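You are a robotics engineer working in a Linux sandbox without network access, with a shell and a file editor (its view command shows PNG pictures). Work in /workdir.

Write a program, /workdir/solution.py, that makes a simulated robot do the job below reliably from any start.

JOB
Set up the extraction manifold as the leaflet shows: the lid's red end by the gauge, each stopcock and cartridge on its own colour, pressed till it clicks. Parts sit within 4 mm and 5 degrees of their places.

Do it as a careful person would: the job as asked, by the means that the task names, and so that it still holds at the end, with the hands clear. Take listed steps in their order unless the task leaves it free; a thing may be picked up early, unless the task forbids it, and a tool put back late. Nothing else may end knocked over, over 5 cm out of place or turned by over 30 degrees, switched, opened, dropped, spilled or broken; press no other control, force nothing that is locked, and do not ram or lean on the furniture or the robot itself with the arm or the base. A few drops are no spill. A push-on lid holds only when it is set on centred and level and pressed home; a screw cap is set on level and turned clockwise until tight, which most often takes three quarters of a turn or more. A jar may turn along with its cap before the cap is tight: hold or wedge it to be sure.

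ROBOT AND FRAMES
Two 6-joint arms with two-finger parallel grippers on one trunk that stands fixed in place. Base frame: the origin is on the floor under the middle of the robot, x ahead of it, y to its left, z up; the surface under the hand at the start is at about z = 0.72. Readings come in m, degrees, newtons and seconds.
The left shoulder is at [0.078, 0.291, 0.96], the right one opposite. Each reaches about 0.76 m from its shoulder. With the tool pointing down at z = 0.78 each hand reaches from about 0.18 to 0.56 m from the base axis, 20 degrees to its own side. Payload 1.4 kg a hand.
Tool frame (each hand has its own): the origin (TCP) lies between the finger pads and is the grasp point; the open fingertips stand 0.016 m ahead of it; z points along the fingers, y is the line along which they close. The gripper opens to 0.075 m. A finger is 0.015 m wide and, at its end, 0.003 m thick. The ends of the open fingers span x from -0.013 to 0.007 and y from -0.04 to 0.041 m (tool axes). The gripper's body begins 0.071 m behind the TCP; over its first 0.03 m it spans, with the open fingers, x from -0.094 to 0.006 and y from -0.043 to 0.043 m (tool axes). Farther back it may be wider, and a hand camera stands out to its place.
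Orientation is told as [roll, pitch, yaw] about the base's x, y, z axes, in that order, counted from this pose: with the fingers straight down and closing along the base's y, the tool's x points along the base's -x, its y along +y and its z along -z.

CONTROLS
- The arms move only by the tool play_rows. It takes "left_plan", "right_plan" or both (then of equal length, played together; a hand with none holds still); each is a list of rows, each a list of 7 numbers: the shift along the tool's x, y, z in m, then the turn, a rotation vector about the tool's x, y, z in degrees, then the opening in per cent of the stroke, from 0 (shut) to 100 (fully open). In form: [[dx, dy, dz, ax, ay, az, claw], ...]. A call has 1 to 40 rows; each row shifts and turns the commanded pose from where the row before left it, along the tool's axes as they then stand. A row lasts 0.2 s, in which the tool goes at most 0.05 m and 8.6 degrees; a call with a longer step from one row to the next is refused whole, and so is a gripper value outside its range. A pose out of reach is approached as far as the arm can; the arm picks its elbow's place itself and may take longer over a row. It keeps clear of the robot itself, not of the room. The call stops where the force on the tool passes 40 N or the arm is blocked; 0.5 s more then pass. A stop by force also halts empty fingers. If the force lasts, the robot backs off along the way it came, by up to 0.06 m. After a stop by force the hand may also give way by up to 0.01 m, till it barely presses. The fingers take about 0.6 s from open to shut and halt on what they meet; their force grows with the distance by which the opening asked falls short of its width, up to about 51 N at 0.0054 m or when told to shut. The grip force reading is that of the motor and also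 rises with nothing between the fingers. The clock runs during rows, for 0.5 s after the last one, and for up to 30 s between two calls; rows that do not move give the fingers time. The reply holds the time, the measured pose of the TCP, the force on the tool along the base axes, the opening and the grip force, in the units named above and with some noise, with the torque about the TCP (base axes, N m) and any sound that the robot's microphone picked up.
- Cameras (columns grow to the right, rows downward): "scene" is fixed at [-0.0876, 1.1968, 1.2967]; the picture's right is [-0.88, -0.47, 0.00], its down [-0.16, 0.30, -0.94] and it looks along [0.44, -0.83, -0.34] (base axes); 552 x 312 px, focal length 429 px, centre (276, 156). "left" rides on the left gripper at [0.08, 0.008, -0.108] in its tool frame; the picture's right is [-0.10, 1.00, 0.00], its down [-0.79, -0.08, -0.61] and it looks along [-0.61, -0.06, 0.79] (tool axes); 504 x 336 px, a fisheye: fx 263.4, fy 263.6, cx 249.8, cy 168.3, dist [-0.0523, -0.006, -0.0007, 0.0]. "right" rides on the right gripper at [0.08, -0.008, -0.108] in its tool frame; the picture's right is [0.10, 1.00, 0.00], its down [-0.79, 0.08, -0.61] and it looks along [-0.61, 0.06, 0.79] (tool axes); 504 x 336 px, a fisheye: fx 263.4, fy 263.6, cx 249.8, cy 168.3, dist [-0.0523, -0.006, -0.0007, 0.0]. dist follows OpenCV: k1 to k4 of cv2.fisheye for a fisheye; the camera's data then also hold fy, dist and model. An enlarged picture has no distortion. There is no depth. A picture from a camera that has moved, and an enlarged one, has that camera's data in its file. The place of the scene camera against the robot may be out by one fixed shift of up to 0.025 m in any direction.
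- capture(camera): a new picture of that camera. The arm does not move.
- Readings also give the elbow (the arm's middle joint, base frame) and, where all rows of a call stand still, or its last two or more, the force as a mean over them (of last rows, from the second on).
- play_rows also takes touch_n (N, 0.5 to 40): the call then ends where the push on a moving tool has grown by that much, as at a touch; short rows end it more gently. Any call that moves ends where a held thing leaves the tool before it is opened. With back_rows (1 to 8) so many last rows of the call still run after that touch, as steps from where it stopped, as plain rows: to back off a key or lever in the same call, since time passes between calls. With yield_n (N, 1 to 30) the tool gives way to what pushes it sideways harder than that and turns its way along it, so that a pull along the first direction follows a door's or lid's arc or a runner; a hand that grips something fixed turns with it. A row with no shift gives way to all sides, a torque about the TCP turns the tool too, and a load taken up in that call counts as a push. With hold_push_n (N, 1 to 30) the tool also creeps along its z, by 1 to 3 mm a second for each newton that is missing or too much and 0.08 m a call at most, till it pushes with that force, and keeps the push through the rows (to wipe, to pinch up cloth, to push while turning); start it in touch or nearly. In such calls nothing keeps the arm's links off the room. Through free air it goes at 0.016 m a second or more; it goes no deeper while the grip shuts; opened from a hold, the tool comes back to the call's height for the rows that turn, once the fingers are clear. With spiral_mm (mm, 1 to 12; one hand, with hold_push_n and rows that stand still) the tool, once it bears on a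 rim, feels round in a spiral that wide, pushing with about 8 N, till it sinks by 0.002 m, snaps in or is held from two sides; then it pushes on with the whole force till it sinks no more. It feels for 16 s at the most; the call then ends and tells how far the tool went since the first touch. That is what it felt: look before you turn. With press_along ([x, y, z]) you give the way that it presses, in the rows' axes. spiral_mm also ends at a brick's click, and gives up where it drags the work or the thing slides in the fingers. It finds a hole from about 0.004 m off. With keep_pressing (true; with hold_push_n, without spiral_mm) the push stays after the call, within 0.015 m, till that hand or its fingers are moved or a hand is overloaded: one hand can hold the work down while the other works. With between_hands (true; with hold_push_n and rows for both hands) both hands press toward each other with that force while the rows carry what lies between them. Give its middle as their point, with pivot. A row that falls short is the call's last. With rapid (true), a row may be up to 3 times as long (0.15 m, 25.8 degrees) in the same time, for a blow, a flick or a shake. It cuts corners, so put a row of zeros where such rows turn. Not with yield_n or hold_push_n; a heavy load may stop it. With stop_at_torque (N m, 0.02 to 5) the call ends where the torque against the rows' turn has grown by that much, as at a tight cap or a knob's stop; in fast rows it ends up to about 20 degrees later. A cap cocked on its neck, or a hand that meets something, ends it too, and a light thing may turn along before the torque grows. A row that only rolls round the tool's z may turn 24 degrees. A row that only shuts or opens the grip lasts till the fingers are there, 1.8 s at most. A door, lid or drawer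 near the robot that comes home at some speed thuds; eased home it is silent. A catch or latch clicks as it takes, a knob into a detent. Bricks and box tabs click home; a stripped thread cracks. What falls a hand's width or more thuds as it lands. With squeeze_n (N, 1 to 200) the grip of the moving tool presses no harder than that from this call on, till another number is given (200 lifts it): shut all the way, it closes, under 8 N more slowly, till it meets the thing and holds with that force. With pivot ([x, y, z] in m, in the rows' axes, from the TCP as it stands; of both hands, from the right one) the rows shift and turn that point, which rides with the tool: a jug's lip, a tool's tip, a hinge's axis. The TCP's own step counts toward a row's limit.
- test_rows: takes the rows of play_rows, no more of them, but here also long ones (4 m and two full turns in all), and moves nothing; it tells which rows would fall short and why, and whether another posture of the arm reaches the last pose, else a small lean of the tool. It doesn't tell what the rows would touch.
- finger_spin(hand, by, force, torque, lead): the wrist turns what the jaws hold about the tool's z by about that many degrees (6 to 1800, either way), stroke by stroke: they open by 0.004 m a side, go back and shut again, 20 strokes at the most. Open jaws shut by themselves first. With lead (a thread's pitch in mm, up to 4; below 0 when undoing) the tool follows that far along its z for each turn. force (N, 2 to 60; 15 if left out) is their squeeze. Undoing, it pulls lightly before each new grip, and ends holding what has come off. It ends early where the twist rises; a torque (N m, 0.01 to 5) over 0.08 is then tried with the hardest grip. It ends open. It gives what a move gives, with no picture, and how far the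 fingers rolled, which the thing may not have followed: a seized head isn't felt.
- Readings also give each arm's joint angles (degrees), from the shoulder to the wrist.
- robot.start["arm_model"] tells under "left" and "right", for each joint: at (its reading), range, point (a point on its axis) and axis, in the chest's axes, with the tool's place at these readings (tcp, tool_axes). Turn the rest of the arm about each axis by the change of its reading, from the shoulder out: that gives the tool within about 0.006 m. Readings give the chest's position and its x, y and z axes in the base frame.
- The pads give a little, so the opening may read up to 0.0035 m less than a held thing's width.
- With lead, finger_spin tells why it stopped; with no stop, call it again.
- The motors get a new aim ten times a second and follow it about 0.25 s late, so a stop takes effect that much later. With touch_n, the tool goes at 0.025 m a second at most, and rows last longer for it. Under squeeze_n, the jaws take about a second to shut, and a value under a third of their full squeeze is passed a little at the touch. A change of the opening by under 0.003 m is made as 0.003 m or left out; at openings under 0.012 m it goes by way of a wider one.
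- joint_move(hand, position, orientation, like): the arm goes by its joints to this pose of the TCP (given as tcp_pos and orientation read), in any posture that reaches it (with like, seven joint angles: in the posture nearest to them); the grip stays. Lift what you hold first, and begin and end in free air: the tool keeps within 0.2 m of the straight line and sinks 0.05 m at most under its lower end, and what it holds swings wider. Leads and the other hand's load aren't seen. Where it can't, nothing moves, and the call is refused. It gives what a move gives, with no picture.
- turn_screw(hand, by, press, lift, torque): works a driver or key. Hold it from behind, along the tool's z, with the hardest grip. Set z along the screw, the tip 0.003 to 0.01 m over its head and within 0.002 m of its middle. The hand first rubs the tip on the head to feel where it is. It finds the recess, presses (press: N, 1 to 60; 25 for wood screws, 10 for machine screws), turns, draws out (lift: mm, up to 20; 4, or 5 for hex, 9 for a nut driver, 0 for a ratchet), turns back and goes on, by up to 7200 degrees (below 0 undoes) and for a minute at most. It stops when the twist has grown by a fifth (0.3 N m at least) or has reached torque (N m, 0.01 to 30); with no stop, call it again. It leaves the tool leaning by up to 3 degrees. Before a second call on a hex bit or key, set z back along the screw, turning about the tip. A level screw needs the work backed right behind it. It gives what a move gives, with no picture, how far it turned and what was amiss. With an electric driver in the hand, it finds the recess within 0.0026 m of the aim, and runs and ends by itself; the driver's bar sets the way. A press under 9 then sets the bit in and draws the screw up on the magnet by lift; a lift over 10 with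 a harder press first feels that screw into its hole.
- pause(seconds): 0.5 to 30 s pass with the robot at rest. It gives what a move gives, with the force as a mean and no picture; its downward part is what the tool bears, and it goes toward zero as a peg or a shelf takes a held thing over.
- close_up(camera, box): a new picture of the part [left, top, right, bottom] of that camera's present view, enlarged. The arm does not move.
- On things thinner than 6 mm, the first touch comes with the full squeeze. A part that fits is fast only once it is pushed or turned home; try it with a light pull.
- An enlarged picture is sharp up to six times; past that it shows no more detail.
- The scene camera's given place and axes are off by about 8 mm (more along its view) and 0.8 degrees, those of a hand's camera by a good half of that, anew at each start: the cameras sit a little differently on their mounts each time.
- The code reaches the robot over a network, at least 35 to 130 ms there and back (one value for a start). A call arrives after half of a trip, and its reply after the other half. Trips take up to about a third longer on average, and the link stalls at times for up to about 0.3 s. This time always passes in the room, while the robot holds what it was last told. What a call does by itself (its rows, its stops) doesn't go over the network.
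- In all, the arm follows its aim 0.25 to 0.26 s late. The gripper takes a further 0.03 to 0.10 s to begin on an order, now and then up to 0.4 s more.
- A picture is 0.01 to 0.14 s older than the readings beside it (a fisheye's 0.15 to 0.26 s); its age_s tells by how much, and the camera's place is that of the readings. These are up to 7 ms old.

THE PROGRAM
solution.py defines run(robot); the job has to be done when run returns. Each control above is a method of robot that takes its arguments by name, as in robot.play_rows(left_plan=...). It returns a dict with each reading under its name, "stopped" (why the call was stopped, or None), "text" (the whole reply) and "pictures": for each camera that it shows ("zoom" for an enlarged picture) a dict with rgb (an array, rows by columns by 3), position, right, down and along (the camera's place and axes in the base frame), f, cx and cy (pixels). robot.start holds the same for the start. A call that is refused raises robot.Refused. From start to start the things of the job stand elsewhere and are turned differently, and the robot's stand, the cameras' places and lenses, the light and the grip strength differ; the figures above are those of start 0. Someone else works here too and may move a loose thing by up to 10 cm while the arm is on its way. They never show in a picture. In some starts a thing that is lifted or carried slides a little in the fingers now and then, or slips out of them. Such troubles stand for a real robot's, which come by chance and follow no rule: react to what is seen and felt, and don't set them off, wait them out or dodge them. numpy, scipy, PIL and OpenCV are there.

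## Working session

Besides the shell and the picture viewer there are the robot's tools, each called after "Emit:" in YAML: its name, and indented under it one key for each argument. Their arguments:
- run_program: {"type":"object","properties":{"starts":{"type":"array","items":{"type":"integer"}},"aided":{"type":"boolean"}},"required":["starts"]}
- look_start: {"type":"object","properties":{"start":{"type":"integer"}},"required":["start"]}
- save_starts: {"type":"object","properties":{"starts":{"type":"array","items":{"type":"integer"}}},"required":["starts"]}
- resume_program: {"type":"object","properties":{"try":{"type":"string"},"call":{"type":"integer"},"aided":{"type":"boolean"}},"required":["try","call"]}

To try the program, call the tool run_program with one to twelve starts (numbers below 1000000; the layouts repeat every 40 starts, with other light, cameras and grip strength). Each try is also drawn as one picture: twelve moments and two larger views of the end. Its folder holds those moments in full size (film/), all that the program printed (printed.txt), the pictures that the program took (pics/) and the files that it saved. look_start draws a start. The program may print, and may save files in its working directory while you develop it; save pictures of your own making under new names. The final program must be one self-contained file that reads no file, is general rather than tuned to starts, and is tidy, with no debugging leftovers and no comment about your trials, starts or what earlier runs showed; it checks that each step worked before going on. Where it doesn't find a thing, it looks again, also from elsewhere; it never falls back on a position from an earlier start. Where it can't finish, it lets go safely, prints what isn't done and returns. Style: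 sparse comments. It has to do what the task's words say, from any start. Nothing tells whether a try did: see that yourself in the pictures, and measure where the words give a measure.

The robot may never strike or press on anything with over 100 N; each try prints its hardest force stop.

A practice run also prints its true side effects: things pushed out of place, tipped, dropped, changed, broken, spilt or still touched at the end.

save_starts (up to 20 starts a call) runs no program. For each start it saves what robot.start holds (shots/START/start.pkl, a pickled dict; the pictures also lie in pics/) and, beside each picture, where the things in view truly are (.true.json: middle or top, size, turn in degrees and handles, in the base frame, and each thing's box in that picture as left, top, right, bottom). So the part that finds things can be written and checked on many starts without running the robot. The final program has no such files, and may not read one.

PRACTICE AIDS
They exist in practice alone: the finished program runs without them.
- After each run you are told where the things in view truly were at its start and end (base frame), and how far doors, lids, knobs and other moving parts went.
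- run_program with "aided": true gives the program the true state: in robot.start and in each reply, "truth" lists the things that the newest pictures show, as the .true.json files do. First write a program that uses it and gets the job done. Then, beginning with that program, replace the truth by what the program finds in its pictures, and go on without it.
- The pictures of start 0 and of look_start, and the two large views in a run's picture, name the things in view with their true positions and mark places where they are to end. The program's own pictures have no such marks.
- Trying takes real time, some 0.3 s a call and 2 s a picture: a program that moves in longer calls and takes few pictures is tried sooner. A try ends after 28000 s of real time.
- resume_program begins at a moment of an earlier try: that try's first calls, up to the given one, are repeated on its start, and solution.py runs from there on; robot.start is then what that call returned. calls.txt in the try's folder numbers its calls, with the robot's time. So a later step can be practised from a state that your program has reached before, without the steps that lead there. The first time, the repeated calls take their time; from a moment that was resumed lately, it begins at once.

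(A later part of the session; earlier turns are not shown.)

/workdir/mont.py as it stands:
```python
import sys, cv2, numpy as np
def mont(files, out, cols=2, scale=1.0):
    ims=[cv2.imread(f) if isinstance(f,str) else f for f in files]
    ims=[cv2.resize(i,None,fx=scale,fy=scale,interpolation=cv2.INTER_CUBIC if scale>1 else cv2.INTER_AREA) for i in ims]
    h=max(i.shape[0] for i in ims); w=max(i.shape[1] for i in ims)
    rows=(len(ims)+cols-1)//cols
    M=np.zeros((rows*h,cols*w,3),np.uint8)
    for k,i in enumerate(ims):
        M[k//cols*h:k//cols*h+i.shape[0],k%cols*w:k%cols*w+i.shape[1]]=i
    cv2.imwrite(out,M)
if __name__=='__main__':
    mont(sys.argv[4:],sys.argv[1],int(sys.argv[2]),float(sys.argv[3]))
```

```bash
cd /workdir && python3 mont.py v/a.png 2 1.2 runs/022_start14/f161_sight0.jpg runs/022_start14/f161_sight1.jpg runs/022_start14/f162_sight0.jpg runs/022_start14/f162_sight1.jpg; ls runs/022_start14/pics | head -8; cat runs/022_start14/pics/002*.json | head -c 900; cat src/30_view.py
```

```text
000_left.json
000_left.png
000_right.json
000_right.png
000_scene.json
000_scene.png
004_left.json
004_left.png
# ---------------------------------------------------------------- the cameras

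OFFSET_SPREAD = np.array([1.2, 0.5, 0.7, 1.8, 1.6, 2.2]) * DEG
MOUNT_SPREAD = np.array([0.003] * 3 + [0.45 * DEG] * 3)
WOBBLE = np.array([0.1, 0.06, 0.06, 0.08, 0.08, 0.12]) * DEG
OPEN_TIPS = np.array([[0.0028, -0.04, 0.015], [0.0038, 0.04, 0.015]])


def picture_pose(picture):
    u, _, vt = np.linalg.svd(np.array([picture["right"], picture["down"], picture["along"]]).T)
    return pose(u @ vt, picture["position"])


def sample(image, pixels, how=cv2.INTER_LINEAR):
    """The image at these pixels; zero outside."""
    shape = pixels.shape[:-1]
    count = math.prod(shape)
    grid = np.full((count // 1024 + 1, 1024, 2), -9, np.float32)
    grid.reshape(-1, 2)[:count] = np.clip(pixels.reshape(-1, 2), -9, 2000)
    return cv2.remap(image, grid, None, how).reshape((-1,) + image.shape[2:])[:count].reshape(shape + image.shape[2:])


class Lens:
    def __init__(self, picture):
        self.f = np.array([picture["f"], picture.get("fy", picture["f"])])
        self.centre = np.array([picture["cx"], picture["cy"]]) - 0.5
        self.dist = picture["dist"] if picture.get("model") == "fisheye" else None
        self.size = np.array(picture["rgb"].shape[1::-1])

    def _stretch(self, angle):
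        a = angle * angle
        return 1 + a * (self.dist[0] + a * (self.dist[1] + a * (self.dist[2] + a * self.dist[3])))

    def project(self, X):
        if self.dist is None:
            return self.centre + self.f * X[..., :2] / np.maximum(X[..., 2:], 1e-6)
        r = np.hypot(X[..., 0], X[..., 1]) + 1e-12
        angle = np.minimum(np.arctan2(r, X[..., 2]), 1.6)
        return self.centre + self.f * X[..., :2] * (angle * self._stretch(angle) / r)[..., None]

    def rays(self, pixels):
        xy = (np.asarray(pixels) - self.centre) / self.f
        if self.dist is None:
            return unit(np.concatenate([xy, np.ones_like(xy[..., :1])], -1))
        angle = r = np.minimum(norm(xy)[..., None], 1.3) + 1e-12
        for _ in range(8):
            angle = r / self._stretch(angle)
        return unit(np.concatenate([xy * np.sin(angle) / r, np.cos(angle)], -1))

    def slope(self, X):
        """How the pixels move with the points."""
        here = self.project(X)
        return np.stack([(self.project(X + 1e-6 * axis) - here) / 1e-6 for axis in np.eye(3)], -1)


def hand_mask(lens, mount, gap):
    """Where a hand's camera sees past its gripper."""
    mask = np.ones(lens.size[::-1], np.uint8)
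    if lens.dist is not None:
        mask[:] = 0
        cv2.circle(mask, lens.centre.round().astype(int), int(0.94 * lens.f[0]), 1, -1)
    blocks = [[(x, s * (gap / 2 + y), z) for x, z, thick in FINGER for y in (-0.0004, thick + 0.0015)] for s in (1, -1)]
    blocks.append([(x, y, z) for x in (-0.094, 0.008) for y in (-0.066, 0.066) for z in (-0.052, -0.08)])
    for corners in map(np.array, blocks):
        t = np.linspace(0, 0.5, 4)[:, None, None, None]
        points = (corners * t + corners[:, None] * (1 - t)).reshape(-1, 3)
        pixels = np.clip(lens.project(apply(inv(mount), points)), -5000, 5000)
        cv2.fillConvexPoly(mask, cv2.convexHull(pixels.round().astype(np.int32)), 0)
    return cv2.erode(mask, np.ones((5, 5)), borderValue=0)


class View:
    """A hand camera's picture with the place it was taken from."""

    def __init__(self, picture, arm, other_arm=(np.zeros((0, 3)), np.zeros(0))):
        self.rgb, self.lens, self.arm, self.other_arm = picture["rgb"], Lens(picture), arm, other_arm
        self.motor, self.way, self.gap = arm.motor, arm.way, arm.gap
        self.place()

    def place(self, nudge=0.0):
        self.q = self.motor + self.arm.wind(self.motor, self.way) + nudge
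        self.pose = self.arm.fk(self.q) @ self.arm.mount

    @property
    def eye(self):
        return self.pose[:3, 3]

    def moved(self, change):
        view = copy(self)
        view.pose, view.mask, view.balanced = change @ self.pose, self.mask, self.balanced
        return view

    @cached_property
    def mask(self):
        return hand_mask(self.lens, self.arm.mount, self.gap)

    @cached_property
    def balanced(self):
        """The picture with the bench at about 1 in each channel."""
        rgb = self.rgb.astype(np.float32) / self.arm.cast
        thin = rgb[::4, ::4][self.mask[::4, ::4] > 0]
        plain = thin[np.ptp(thin, axis=1) < 0.12 * thin.max(1)].mean(1)
        return rgb / np.float32(np.clip(np.median(np.r_[plain, 160]), 120, 200))

    def local(self, points):
        return (np.asarray(points) - self.eye) @ self.pose[:3, :3]

    def project(self, points):
        return self.lens.project(self.local(points))

    def rays(self, pixels):
        return self.lens.rays(pixels) @ self.pose[:3, :3].T

    def sees(self, pixels):
        return sample(self.mask, pixels, cv2.INTER_NEAREST) > 0


def fingertips(views):
    """The pixels of the open fingertips, which stay dark whatever passes behind them."""
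    bright = np.sort([v.rgb.max(2) for v in views], 0)[-3].astype(np.float32)
    tips = []
    for u, v in views[0].lens.project(apply(inv(views[0].arm.mount), OPEN_TIPS)).round().astype(int):
        patch = cv2.resize(bright[v - 30:v + 30, u - 30:u + 30], None, fx=4, fy=4, interpolation=cv2.INTER_CUBIC)
        dark = patch < np.percentile(patch, [3, 60]).mean()
        _, labels, stats, _ = cv2.connectedComponentsWithStats(dark.astype(np.uint8))
        top = np.argwhere(labels == 1 + stats[1:, 4].argmax())[:480, ::-1]
        tips.append((top.mean(0) + 0.5) / 4 - 30.5 + (u, v))
    return np.array(tips)


def features(view):
    mask = cv2.erode(hand_mask(view.lens, view.arm.mount, view.gap), np.ones((9, 9)))
    sift = cv2.SIFT_create(900, 3, 0.02, 10, 1.3, cv2.CV_32F, True)
    keys, marks = sift.detectAndCompute(cv2.cvtColor(view.rgb, cv2.COLOR_RGB2GRAY), mask)
    if marks is None:
        return np.zeros((0, 3)), np.zeros((0, 128), np.float32)
    return view.lens.rays([k.pt for k in keys]), np.sqrt(marks / (marks.sum(1, keepdims=True) + 1e-6))


def match_features(views):
    """Likely matches: two views, the rays in their cameras, and the features' numbers in the first."""
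    found, pairs = [features(v) for v in views], []
    for i, j in combinations(range(len(views)), 2):
        (rays_i, marks_i), (rays_j, marks_j) = found[i], found[j]
        base = views[j].eye - views[i].eye
        if min(len(rays_i), len(rays_j)) < 10 or norm(base) < 0.02:
            continue
        alike = marks_i @ marks_j.T
        a, b = np.arange(len(alike)), alike.argmax(1)
        top, mutual = alike[a, b], alike.argmax(0)[b] == a
        alike[a, b] = 0
        distinct = 1 - top < 0.68 * (1 - alike.max(1))
        U, V = rays_i @ views[i].pose[:3, :3].T, rays_j[b] @ views[j].pose[:3, :3].T
        meet = (abs(cross(U, V) @ unit(base)) < 0.2) & ((U - V) @ unit(base) > -0.05)
        a = a[mutual & distinct & meet]
        if len(a) >= 8:
            pairs.append((i, j, rays_i[a], rays_j[b[a]], a))
    return pairs


def calibrate(arms, views):
    """Fits joint offsets and camera mounts so that the rays of matched features meet."""
    pairs = match_features(views)
    mounts = [arm.mount for arm in arms]
    tips = [fingertips([v for v in views if v.arm is arm]) for arm in arms]
    spread = np.concatenate([OFFSET_SPREAD, MOUNT_SPREAD] * 2 + [WOBBLE] * len(views))
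    x = np.zeros(len(spread))
    for scale in np.r_[np.geomspace(0.06, 0.0015, 14), [0.0015] * 5]:
        H, g = np.diag(spread ** -2.0), x / spread ** 2
        for k, arm in enumerate(arms):
            own = slice(12 * k + 6, 12 * k + 12)
            arm.offset = x[12 * k:12 * k + 6].copy()
            arm.mount = mounts[k] @ pose(rot(x[own][3:]), x[own][:3])
            X = apply(inv(arm.mount), OPEN_TIPS)
            slope = arm.lens.slope(X)
            J = np.concatenate([-slope, slope @ skew(X)], -1).reshape(4, 6) / 0.4
            H[own, own] += J.T @ J
            g[own] += J.T @ (arm.lens.project(X) - tips[k]).ravel() / 0.4
        moves = np.zeros((len(views), 6, len(x)))
        for i, v in enumerate(views):
            own, k = slice(24 + 6 * i, 30 + 6 * i), 12 * arms.index(v.arm)
            v.place(x[own])
            moves[i, :, own] = moves[i, :, k:k + 6] = v.arm.jacobian(v.q, v.arm.mount[:3, 3])
            moves[i, :3, k + 6:k + 9] = moves[i, 3:, k + 9:k + 12] = v.pose[:3, :3]
        for i, j, U, V, _ in pairs:
            U, V = U @ views[i].pose[:3, :3].T, V @ views[j].pose[:3, :3].T
            t, n = views[j].eye - views[i].eye, cross(U, V)
            across = 2 * t - U * (U @ t)[:, None] - V * (V @ t)[:, None]
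            size = np.sqrt(across @ t + 1e-6)[:, None]
            miss = (n @ t)[:, None] / size
            by_t = n - miss * across / size
            J = np.hstack([-by_t, cross(U, cross(V, t)), by_t, cross(V, cross(t, U))]) / size
            weight = (scale ** 2 / (scale ** 2 + miss ** 2)) ** 2 / (4 * scale * 0.0015)
            M = np.vstack([moves[i], moves[j]])
            H += M.T @ (J.T @ (J * weight)) @ M
            g += M.T @ (J.T @ (miss * weight))[:, 0]
        x -= np.linalg.solve(H, g)
    return landmarks(views, pairs)


def landmarks(views, pairs):
    """The points on which at least three views agree."""
    guesses = {}
    for i, j, U, V, numbers in pairs:
        U, V = U @ views[i].pose[:3, :3].T, V @ views[j].pose[:3, :3].T
        t, c = views[j].eye - views[i].eye, np.minimum((U * V).sum(1), 0.9999)
        along_u, along_v = (U @ t - c * (V @ t)) / (1 - c * c), (c * (U @ t) - V @ t) / (1 - c * c)
        P = U * along_u[:, None]
        good = (c < 0.985) & (along_u > 0.1) & (along_v > 0.1) & (norm(P - t - V * along_v[:, None]) < 0.002)
        for number, point in zip(numbers[good], P[good] + views[i].eye):
            guesses.setdefault((i, number), []).append(point)
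    points = [np.median(g, 0) for g in guesses.values() if len(g) > 1 and np.ptp(g, axis=0).max() < 0.008]
    return np.array(points).reshape(-1, 3)


def bench_cast(views):
    """The camera's colour cast, from the grey bench."""
    bench = np.stack(np.meshgrid(np.arange(0.3, 0.7, 0.01), np.arange(-0.4, 0.5, 0.01), TABLE), -1).reshape(-1, 3)
    seen = np.concatenate([sample(v.rgb, pixels[v.sees(pixels)]) for v in views for pixels in [v.project(bench)]]) + 1.0
    return np.median(seen / seen.mean(1, keepdims=True), 0).astype(np.float32)cat: 'runs/022_start14/pics/002*.json': No such file or directory
```

```bash
cd /workdir && wc -l src/* && cat src/75_hands.py
```

```text
   211 src/10_base.py
   300 src/20_arm.py
   220 src/30_view.py
   147 src/35_shapes.py
    49 src/36_models.py
   257 src/40_fit.py
   172 src/50_find.py
   172 src/60_space.py
   168 src/62_grips.py
   129 src/64_routes.py
   135 src/70_bench.py
   291 src/72_eyes.py
   336 src/75_hands.py
   163 src/80_job.py
   150 src/90_dev.py
  2900 total
# ---------------------------------------------------------------- picking and putting

HOVER = 0.014
# How far off a thing's lower end may be and still go in.
PLAY = {"vial": 0.0014, "stopcock": 0.001, "cartridge": 0.002}
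PECKS = [np.zeros(3)] * 2 + [radius * heading(angle * DEG) for radius, angles in ((1.3, (0, 180, 60, 240, 120, 300)), (2.5, (30, 210, 90, 270)))
                             for angle in angles]
# The lid may be set on with one long side lower than the other.
ROLLS = pose(turn(0, np.array([0, -4, 4, -8, 8]) * DEG))
# How the carrier is tilted into a corner of the tank: shift, roll and pitch, push.
TILTING = [((-0.008, -0.008, 0), (8, 3), (0, 0, -2)),
           ((0, -0.008, 0), (8, 3), (3.5, 0, -2)),
           ((0, -0.008, -0.005), (8, 0), (2.5, 0, -2)),
           ((0, 0, -0.005), (8, 0), (1.4, 3, -2)),
           ((0, 0, -0.016), (0, 0), (1, 1.4, -4))]


def overtop(thing, tool):
    """How far the thing stands above the fingertips."""
    return max(thing.corners[:, 2].max() - apply(tool, TIP_CORNERS)[:, 2].min(), 0)


def hover_over(arm, thing, tool):
    above, slack = reachable(arm, shifted(tool, (overtop(thing, tool) + np.array([[0.035], [0.025], [0.015], [0.005]])) * EZ))
    return above[np.argmax(slack > -2 * DEG)]


class Hands(Eyes):
    def best_gap(self, arm, thing, tool, width):
        """The opening that leaves the fingers most room on both their sides."""
        gaps = opening(thing.kind, width, thing.upright) + np.arange(0, 0.013, 0.002)
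        room = self.space(thing).clearance(*arm_spheres(arm, np.tile(arm.ik(tool)[0], (len(gaps), 1)), gaps))
        return gaps[np.minimum(room, (gaps - gaps[0]) / 2 + 0.001).argmax()]

    # -- picking

    def look_at(self, arm, thing, leg, earlier=()):
        """Spots the thing; a round one that turns out to be rolled is still taken from the same side."""
        before, view = thing.pose, self.spot(arm, thing, earlier)
        spin = spin_between(before, thing.pose) if thing.kind in LYING else 0
        leg.grasp = flat(0, 0, 0, -spin) @ leg.grasp
        return view, abs(spin)

    def approach(self, thing, plan):
        """Brings a hand over the thing for the grip that plan() gives, and has it look from there."""
        view = None
        for count in range(4):
            leg, spin = plan(), 0
            arm, goal = leg.arm, thing.pose @ leg.grasp
            note_leg(leg)
            hover = hover_over(arm, thing, goal)
            fresh = view and view.arm is arm and span(arm.q, hover) < 0.08
            if not fresh:
                self.forget_corrections()
            self.travel(arm, hover, self.best_gap(arm, thing, goal, leg.width))
            if not fresh:
                view, spin = self.look_at(arm, thing, leg)
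            change = twist_of(thing.pose @ leg.grasp @ inv(goal), goal[:3, 3])
            if norm(change[:3]) < 0.005 and norm(change[3:]) < 8 * DEG and (count or spin < 15 * DEG):
                return leg, view
        raise Failed(f"the {thing} keeps moving")

    def pick(self, thing, plan):
        leg, view = self.approach(thing, plan)
        arm, goal = leg.arm, thing.pose @ leg.grasp
        arm.glide(shifted(goal, (overtop(thing, goal) + 0.005) * EZ))
        self.look_at(arm, thing, leg, [view])
        goal = thing.pose @ leg.grasp
        height = apply(goal, PADS)[2]
        arm.take_aim(shifted(goal, (apply(arm.tool, PADS)[2] - height) * EZ), PADS, 0.0012, 2 * DEG, 3)
        arm.rise(height + 0.003 - apply(arm.tool, PADS)[2], 0.006)
        arm.take_aim(goal, PADS, 0.0015, 2.5 * DEG, 2)
        if thing.upright:
            arm.dip(PADS, height)
            arm.settle(PADS, height)
        else:
            arm.dip(PADS, height - apply(goal, TIP_CORNERS)[:, 2].min() + thing.corners[:, 2].min() - 0.0025)
        if apply(arm.tool, PADS)[2] > height + 0.009:
            for rack in (t for t in self.others(thing) if "rack" in t.kind):
                rack.lost = Space([rack.hull]).clearance(apply(arm.tool, PADS)[None, None], np.zeros(1), 0.06)[0] < 0.05
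            raise Failed("the fingers landed on something")
        # The pads square the thing up, but leave it as it lay along them.
        miss = twist_of(inv(arm.tool) @ goal, PADS) * (1, 0, 1, 0, 1, 0)
        arm.width, arm.clicked = leg.width, False
        arm.grip(0, 6)
        note("shut", arm.gap, 1000 * miss[:3], miss[4] / DEG)
        if arm.emptied or arm.gap > leg.width + 0.003:
            raise Failed(f"the fingers did not close on the {thing}")
        lift, thing.host, thing.depth, thing.fast = thing.depth + 0.02, None, 0.0, False
        arm.hold(thing, arm.tool @ motion(miss, PADS) @ inv(leg.grasp))
        arm.weight = WEIGHT.get(thing.kind, 0.0)
        arm.rise(lift + 0.003 * arm.weight)
        self.check_hold(arm)
        return leg

    # -- putting

    def best_seat(self, arm, stations):
        """The station, turned if it may be, that suits the grip best."""
        thing, space, least, chosen = arm.held, self.space(arm.held), np.inf, None
        for station in sorted(stations, key=lambda s: np.min(s.cost)):
            if np.min(station.cost) < least:
                spins = SPINS if thing.kind in LYING and station.free_turn else SPINS[:1]
                spins = ROLLS if thing.kind == "lid" and station.depth else spins
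                grips = Grips(arm.grasp[None], np.array([arm.width]), 0, spins)
                costs = station.cost + visit_costs(arm, thing.kind, grips, station, space, 0.3, 1)[0] + 16 * abs(spins[:, 2, 1])
                if costs.min() < least:
                    least, chosen = costs.min(), replace(station, local=station.local @ spins[costs.argmin()])
        if not chosen:
            raise Failed(f"the {thing} can't be set down with this grip")
        note("seat", least, chosen.host, yaw_of(chosen.local) / DEG, chosen.drop)
        return chosen

    def post_helper(self, arm, station):
        """The other hand looks at the opening from the side."""
        aside = unit(arm.tool[:3, 1] * (1, 1, 0))
        return self.watch([arm.other], station.mouth + 0.004 * EZ,
                          lambda way: abs(unit(way * (1, 1, 0)) @ aside) - 1.5 * norm(way) - 1.5 * abs(unit(way)[:, 2] - 0.55))

    def put(self, arm, stations):
        thing, helper = arm.held, None
        self.forget_corrections()

        def hover():
            return arm.above(arm.tool_for(station, station.depth), arm.tip, HOVER + 0.002 * arm.weight)

        for _ in range(3):
            station = self.best_seat(arm, stations)
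            self.travel(arm, hover())
            if station.depth:
                helper = self.post_helper(arm, station)
                self.sight(arm, helper, thing, station)
            if span(arm.q, hover()) < 0.025:
                break
        if station.depth and thing.kind == "lid":
            self.set_lid_on(arm, station)
            return
        if station.depth:
            (self.tilt_in if thing.kind == "carrier" else self.enter)(arm, helper, station)
        self.lower(arm, station)
        if station.clicks and not arm.clicked:
            self.click(arm, station)
        self.release(arm, station)
        if station.depth and not thing.fast:
            self.check_seat(arm, helper, thing, station)

    def enter(self, arm, helper, station):
        """Dips the held thing's end into its opening; where it lands on the rim, looks and aims anew."""
        thing, play = arm.held, PLAY[arm.held.kind]
        for count, peck in enumerate(PECKS):
            if count:
                for height in 0.01, 0.014:
                    if (thing.at() - station.mouth)[2] < 0.005:
                        arm.dip(arm.tip, station.mouth[2] + height)
                self.sight(arm, helper, thing, station)
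            goal = shifted(arm.tool_for(station, station.depth), play * peck)
            if arm.take_aim(goal, arm.tip, 0.4 * play, 1.3 * DEG) > 2.5 * play:
                self.sight(arm, helper, thing, station)
                arm.take_aim(shifted(arm.tool_for(station, station.depth), play * peck), arm.tip, 0.4 * play, 1.3 * DEG)
            arm.dip(arm.tip, station.mouth[2] - 0.0045)
            note("dipped", 1000 * (thing.at() - station.mouth))
            deeper = shifted(arm.tool, max(station.mouth[2] - 0.011 - thing.at()[2], -0.008) * EZ)
            arm.press(deeper, -(5 if thing.kind in PARTS else 0.5) * EZ, arm.tip)
            miss = thing.at() - station.mouth
            note("PECK", thing.kind, station.host.kind, count, 1000 * miss)
            if arm.clicked or miss[2] < -0.004 and norm(miss[:2]) < 0.006:
                return
        raise Failed(f"the {thing} did not go in")

    def set_lid_on(self, arm, station):
        lid = arm.held
        arm.take_aim(arm.tool_for(station, station.depth), arm.tip, 0.0008, 0.5 * DEG)
        arm.dip(arm.tip, station.pose[2, 3] - 0.006)
        note("lowered", 1000 * (lid.at() - station.pose[:3, 3]))
        self.release(arm, station)
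        self.spot_lid(arm, lid)
        self.ease_home(lid, replace(station, local=flat(*station.local[:3, 3], 0)))

    def tilt_in(self, arm, helper, station):
        """Sets one corner of the carrier into the tank, slides it against the walls there and levels it."""
        thing = arm.held

        def tool(corner, shift, tilt):
            frame, level = station.pose[:3, :3], arm.tool_for(station, station.depth)
            lean = frame @ (-corner[1] * tilt[0], corner[0] * tilt[1], 0) * DEG
            return shifted(turned(level, lean, station.mouth), frame @ (corner * shift))

        def ease(corner):
            slack = reachable(arm, np.array([tool(corner, shift, tilt) for shift, tilt, _ in TILTING]))[1]
            return min(slack.min(), 3 * DEG) + DEG * CHANCE.random()

        for count, corner in enumerate(sorted(np.array(list(product((1, -1), (1, -1), [1]))), key=ease)[:0:-1]):
            if count:
                arm.rise(station.mouth[2] + 0.016 - thing.at()[2], 0.005)
                arm.glide(arm.tool_for(station, station.depth + 0.016), 0.005)
                self.sight(arm, helper, thing, station)
            first = tool(corner, *TILTING[0][:2])
            arm.glide(shifted(first, 0.02 * EZ), 0.005)
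            arm.take_aim(first, arm.tip, 0.0015, 0.8 * DEG, 3)
            arm.dip(arm.tip, station.mouth[2] + 0.002)
            for shift, tilt, force in TILTING:
                arm.press(tool(corner, shift, tilt), station.pose[:3, :3] @ (corner * force), arm.tip, 4)
                note("tilting", corner[:2], *twist_of(inv(station.pose) @ shifted(thing.pose, -station.depth * EZ), np.zeros(3)).reshape(2, 3) * [[1000], [1 / DEG]])
            arm.press(arm.tool_for(station, station.depth - 0.03), -2 * EZ, arm.tip, 4)
            self.check_hold(arm)
            note("sunk", 1000 * (thing.corners[::2, 2] - station.mouth[2]))
            if thing.corners[::2, 2].max() < station.mouth[2] - 0.014:
                return
        raise Failed(f"the {thing} did not go in")

    def lower(self, arm, station):
        """Lowers the held thing till it rests, or to where it is to be let fall."""
        thing = arm.held
        for peck in PECKS[1:8]:
            lean = cross(peck, EZ) * 1.7 * DEG
            goal = turned(arm.tool_for(station, 0), lean, station.pose[:3, 3] + 0.05 * EZ)
            if thing.at()[2] - station.pose[2, 3] > 0.004:
                arm.glide(goal, 0.007, False)
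            if station.clicks:
                return
            if not station.drop:
                arm.press(goal, -(3 + arm.weight) * EZ, arm.tip, 2)
            note("lowered", 1000 * (thing.at() - station.pose[:3, 3]))
            if thing.at()[2] - station.pose[2, 3] < (0.01 if station.drop else 0.005) or not station.depth:
                return
            arm.rise(0.009)
        raise Failed(f"the {thing} did not go right down")

    def click(self, arm, station):
        """Presses ever harder till the thing clicks."""
        with suppress(Failed):
            for force in 8, 14, 18, 23, 28:
                stopped = arm.press(arm.tool_for(station, 0), -force * EZ, arm.tip)
                miss = arm.held.at() - station.pose[:3, 3]
                note("press", force, hardest_push(arm, arm.q), 1000 * miss, stopped)
                if arm.clicked or "force" in (stopped or "") or norm(miss[:2]) > 0.008 or miss[2] < -0.012:
                    break
        if not arm.clicked:
            raise Failed(f"the {arm.held} did not click")

    def release(self, arm, station):
        thing, arm.held, arm.weight = arm.held, None, 0.0
        slip = (thing.kind in SIGNS) * (thing.at() - station.seat[:3, 3]) * (1, 1, 0)
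        thing.pose, thing.fast = shifted(station.seat, slip), arm.clicked
        thing.host, thing.depth = station.host, station.depth + station.drop
        if thing.kind in LYING:
            arm.press(arm.tool_for(station, 0), np.zeros(3), arm.tip, 2)
        elif not station.drop:
            arm.follow([arm.q], False)
        arm.grip(self.best_gap(arm, thing, arm.tool, arm.width), 4)
        arm.rise(overtop(thing, arm.tool) + 0.012)

    def check_seat(self, arm, helper, thing, station):
        place = self.sight(arm, helper, thing, station)
        if place is None:
            thing.host = thing.host if thing.kind in WEIGHT else None
            raise Missing(thing)
        miss = twist_of(inv(thing.pose) @ place, np.zeros(3))
        note("SEATED", thing, 1000 * miss[:3], miss[3:] / DEG)
        if thing.kind in LYING and station.holds(replace(thing, pose=place)):
            place = thing.pose @ flat(0, 0, 0, spin_between(thing.pose, place))
        thing.pose = place

    def ease_home(self, lid, station):
        """Pushes the lid along and across, toward its low side or the middle, till it has dropped in and goes no farther."""
        def miss():
            return twist_of(inv(station.pose) @ lid.pose, np.zeros(3))

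        axis, stops = 0, 0
        for count in range(7):
            off = miss()
            high_side = off[:2] + (-0.12 * off[4], 0.15 * off[3])
            way = -math.copysign(1, high_side[axis]) * heading(yaw_of(lid.pose) + axis * math.pi / 2)
            stopped = self.nudge_lid(lid, way, abs(off[axis]) + 0.015, 5 + count / 2)
            axis, stops = (1 - axis, stops + 1) if stopped else (axis, 0)
            note_lid(f"after {not stopped}", self, lid, station)
            if stops >= 2 and norm(miss()[:3]) < 0.018 and norm(miss()[3:5]) < 3.2 * DEG:
                self.relocate(station.host, flat(*lid.at()[:2], TABLE, yaw_of(lid.pose)))
                lid.pose, lid.fast = station.pose, True
                return
        raise Failed("the lid did not drop in")

    def nudge_lid(self, lid, way, length, force):
        """Pushes the lid by its bar; tells whether it came to a stop within this length."""
        spot = lid.centre + 0.094 * lid.pose[:3, 0] * round(-way @ lid.pose[:3, 0]) - 0.004 * way
        chosen = pusher(lid, spot, 0.035 * way, [0.0205], self.arms, self.space(lid))
        if not chosen:
            raise Failed("the lid can't be pushed home")
        arm, start = chosen[0], shifted(chosen[1], -0.003 * way - lid.centre)
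        self.forget_corrections()
        self.travel(arm, hover_over(arm, lid, shifted(start, lid.centre)))
        arm.grip(0, 4)
        self.spot_lid(arm, lid)
        note_lid("before", self, lid, Station(self.the("tank"), flat(0, 0, 0.109, 0)))
        start = shifted(start, lid.centre)
        arm.glide(shifted(start, 0.02 * EZ))
        arm.take_aim(start, PADS, 0.0015, 3 * DEG, 2)
        arm.dip(PADS, apply(start, PADS)[2])
        arm.settle(PADS, apply(start, PADS)[2])
        steps = np.arange(0, 0.05, 0.001)
        touch = Space([lid.hull]).clearance(*arm_spheres(arm, arm.ik(shifted(start, steps[:, None] * way))[0], 0)) < 0
        note("push", arm.side, way @ lid.pose[:3, :3], "tool z", start[:3, 2] @ lid.pose[:3, :3], "x", start[:3, 0] @ lid.pose[:3, :3], "gap", touch.argmax(), arm.q / DEG)
        gone = arm.urge(way, steps[touch.argmax()] + length, force) - steps[touch.argmax()]
        lid.pose = shifted(lid.pose, max(gone - 0.005, 0) * way)
        arm.glide(start, 0.005, False)
        arm.rise(0.035)
        self.spot_lid(arm, lid)
        return gone < length

    def shove(self, thing):
        """Pushes or pulls a thing that can't be gripped to a better place, with the shut fingertips."""
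        arm, start, way, length = plan_shove(thing, self.arms, self.space(thing))
        self.forget_corrections()
        self.travel(arm, hover_over(arm, thing, start))
        before, weight = thing.centre, WEIGHT.get(thing.kind, 0)
        self.spot(arm, thing)
        if norm(thing.centre - before) < 0.008:
            start = shifted(start, thing.centre - before)
            arm.grip(0, 4)
            arm.glide(shifted(start, (overtop(thing, start) + 0.005) * EZ))
            arm.glide(start, 0.005, False)
            arm.press(start, -weight * EZ, PADS)
            arm.press(shifted(start, length * way), weight * (0.7 * way - EZ), PADS, 12)
            note("shoved", way, length, 1000 * (arm.tool - start)[:3, 3])
            self.relocate(thing, shifted(thing.pose, (arm.tool - start)[:3, 3] * (1, 1, 0)))
            arm.rise(overtop(thing, arm.tool) + 0.02)
            thing.lost = True

    def recover(self):
        """After a mishap, empty hands open and all hands back away."""
        for arm in self.arms:
            if arm.held and arm.emptied:
                arm.held.lost, arm.held, arm.weight = True, None, 0.0
            if not arm.held and not arm.claw:
                arm.grip(max(arm.gap, arm.width) + 0.008, 4)
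            self.withdraw(arm)
```

```bash
cd /workdir && cat src/80_job.py
```

```text
# ---------------------------------------------------------------- the job

STEPS = ("carrier", "vial", "lid", "stopcock", "cartridge")
FLOOR = 0.009


class Job(Hands):
    def need(self, kind, colour=UNKNOWN):
        """The thing as it is known; one that hasn't been seen yet counts as lost."""
        if not self.the(kind, colour):
            self.things.append(Thing(kind, flat(0.45, 0, TABLE, 0), colour, lost=True))
        return self.the(kind, colour)

    def found(self, kind):
        if self.need(kind).lost:
            self.search(self.the(kind))
        return self.the(kind)

    def vacant(self, stations, thing):
        return [s for s in stations if all(norm(t.at() - s.pose[:3, 3]) > 0.012 for t in self.others(thing) if t.kind in LYING)]

    def port(self, colour):
        return Station(self.the("lid"), flat(row(0.035)[colour], 0, 0.023, 0), 0.009, 1)

    def stops(self, thing):
        """Handy places to set the thing down for a new grip: its rack's holes, its port, or across the tank's rim."""
        rack = self.the(thing.kind + " rack")
        if thing.kind == "lid":
            return [Station(self.the("tank"), flat(x, 0, 0.118, yaw * DEG), 0, 0.5)
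                    for x in (-0.05, 0, 0.05) for yaw in range(0, 360, 15) if 25 < yaw % 180 < 155]
        holes = [Station(rack, flat(x, 0, SEAT[thing.kind], 0), SUNK[thing.kind], 1) for x in row(0.04) if rack and not rack.lost]
        return self.vacant(holes, thing) + ([self.port(thing.colour)] if thing.kind == "stopcock" else [])

    def spots(self, thing):
        return self.stops(thing) + free_spots(thing, self.space(thing), 36)

    def refuges(self, thing, cost=0.0):
        """Where to leave a thing that can't go to its goal; at worst on its end, to fall over."""
        spots = [replace(s, cost=s.cost + cost) for s in self.spots(thing)]
        return spots + [Station(None, pose(None, s.pose[:3, 3]), 0, cost + 30) for s in spots if not s.upright]

    def plan(self, thing, goals, whim, limit):
        legs = []
        for relays in self.stops, self.spots:
            if not legs or legs[0].cost > 10 + whim:
                legs += filter(None, [route(thing, goals, lambda: relays(thing), self.arms, self.space(thing), whim, limit)])
        if not legs:
            raise Stuck(f"the {thing} can't be reached")
        return legs[-1]

    def holder(self, thing):
        return next((arm for arm in self.arms if arm.held is thing), None)

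    def carry(self, thing, goals, mishaps, whim, limit):
        """One leg of the thing's way. After a mishap with the thing in hand, it is tried again or set down in turn."""
        aims, cost = goals if mishaps % 2 else [], 10
        if not self.holder(thing):
            leg = self.pick(thing, lambda: self.plan(thing, goals, whim, limit))
            aims, cost = goals if leg.station in goals else [leg.station], leg.cost + 6
        self.put(self.holder(thing), aims + self.refuges(thing, cost))

    def catch_up(self, thing, goals):
        """Finds the thing again, and whatever else has to be known to move it."""
        for host in [t for t in self.things if t.lost and t.kind in SIGNS and t is not thing]:
            with suppress(Stuck):
                self.search(host)
            for t in self.stack(host):
                t.lost = False
        if thing.lost:
            self.search(thing, goals + self.stops(thing))

    def move(self, thing, shoves, limit):
        """Takes the thing to its place, in as many legs as it takes; tells whether it got there.

        Where all its grips cost more than the limit it is shoved first, so many times at most."""
        note("==", thing, shoves, limit)
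        goals, mishaps, troubled, stuck = self.goals(thing), 0, False, False
        for count in range(10 + 2 * shoves):
            try:
                if troubled:
                    self.recover()
                troubled = False
                self.catch_up(thing, goals)
                if any(goal.holds(thing) for goal in goals):
                    thing.fast |= thing.kind in WEIGHT
                    note_checkpoint(self, thing)
                    return True
                if stuck:
                    self.shove(thing)
                    shoves, stuck = shoves - 1, False
                else:
                    self.carry(thing, goals, mishaps, 0.6 * max(mishaps, count - 3), limit)
            except Stuck as trouble:
                note("STUCK", trouble)
                if stuck or not shoves or thing.lost:
                    break
                stuck = True
            except (Failed, self.robot.Refused) as trouble:
                note("TROUBLE", trouble, thing.centre)
                mishaps, troubled, stuck = mishaps + 1, True, False
        self.let_go()
        return any(goal.holds(thing) for goal in goals)

    def let_go(self):
        """Sets down whatever is still held; at worst right where it is."""
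        for last in False, False, True:
            with suppress(Failed, self.robot.Refused):
                self.recover()
                for arm in self.arms:
                    if arm.held and last:
                        thing, arm.held = arm.held, None
                        arm.rise(TABLE + 0.002 - thing.corners[:, 2].min())
                        thing.lost, arm.weight = True, 0.0
                        self.recover()
                    elif arm.held:
                        self.put(arm, self.refuges(arm.held))

    # -- the leaflet's steps

    def goals(self, thing):
        if thing.kind == "carrier":
            return [Station(self.found("tank"), flat(0, 0, FLOOR + drop, yaw), 0.118 - FLOOR - drop, 100 * drop, drop=drop)
                    for drop in (0, 0.01, 0.02, 0.03) for yaw in (0, math.pi)]
        if thing.kind == "vial":
            return self.vacant([Station(self.the("carrier"), flat(x, 0, 0.004, 0), 0.063) for x in row(0.035)], thing)[:2]
        if thing.kind == "lid":
            return [Station(self.the("tank"), flat(0, 0, 0.109, 0), 0.009)]
        if thing.kind == "stopcock":
            port = replace(self.port(thing.colour), cost=0, clicks=True)
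            return [replace(port, free_turn=False), replace(port, cost=12)]
        return [Station(self.the("stopcock", thing.colour), flat(0, 0, 0.032, 0), 0.009, clicks=True)]

    def members(self, kind):
        if kind == "vial":
            self.found("vial rack")
            return [t for t in self.things if t.kind == "vial"]
        return [self.need(kind, colour) for colour in (range(6) if kind in PARTS else [UNKNOWN])]

    def place(self, things):
        """Brings all these things to their places, the easy ones first."""
        for shoves, daring in (0, 1), (0, 1), (4, 1.3), (3, 99):
            things = [t for t in things if not self.move(t, shoves, daring * (5 if t.kind in LYING else 2.2))]
        if things:
            raise Failed("not in place: " + ", ".join(map(str, things)))

    def park(self):
        self.let_go()
        for arm in self.arms:
            with suppress(Failed, self.robot.Refused):
                self.travel(arm, RETREATS[1], STROKE)


def run(robot):
    job, steps = Job(robot), list(STEPS)
    try:
        job.survey()
        while steps:
            job.place(job.members(steps[0]))
            steps.pop(0)
        print("The manifold is set up.")
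    except (Failed, robot.Refused) as trouble:
        print(f"Stopped ({trouble}). Steps not done: {', '.join(steps)}.")
    job.park()
```

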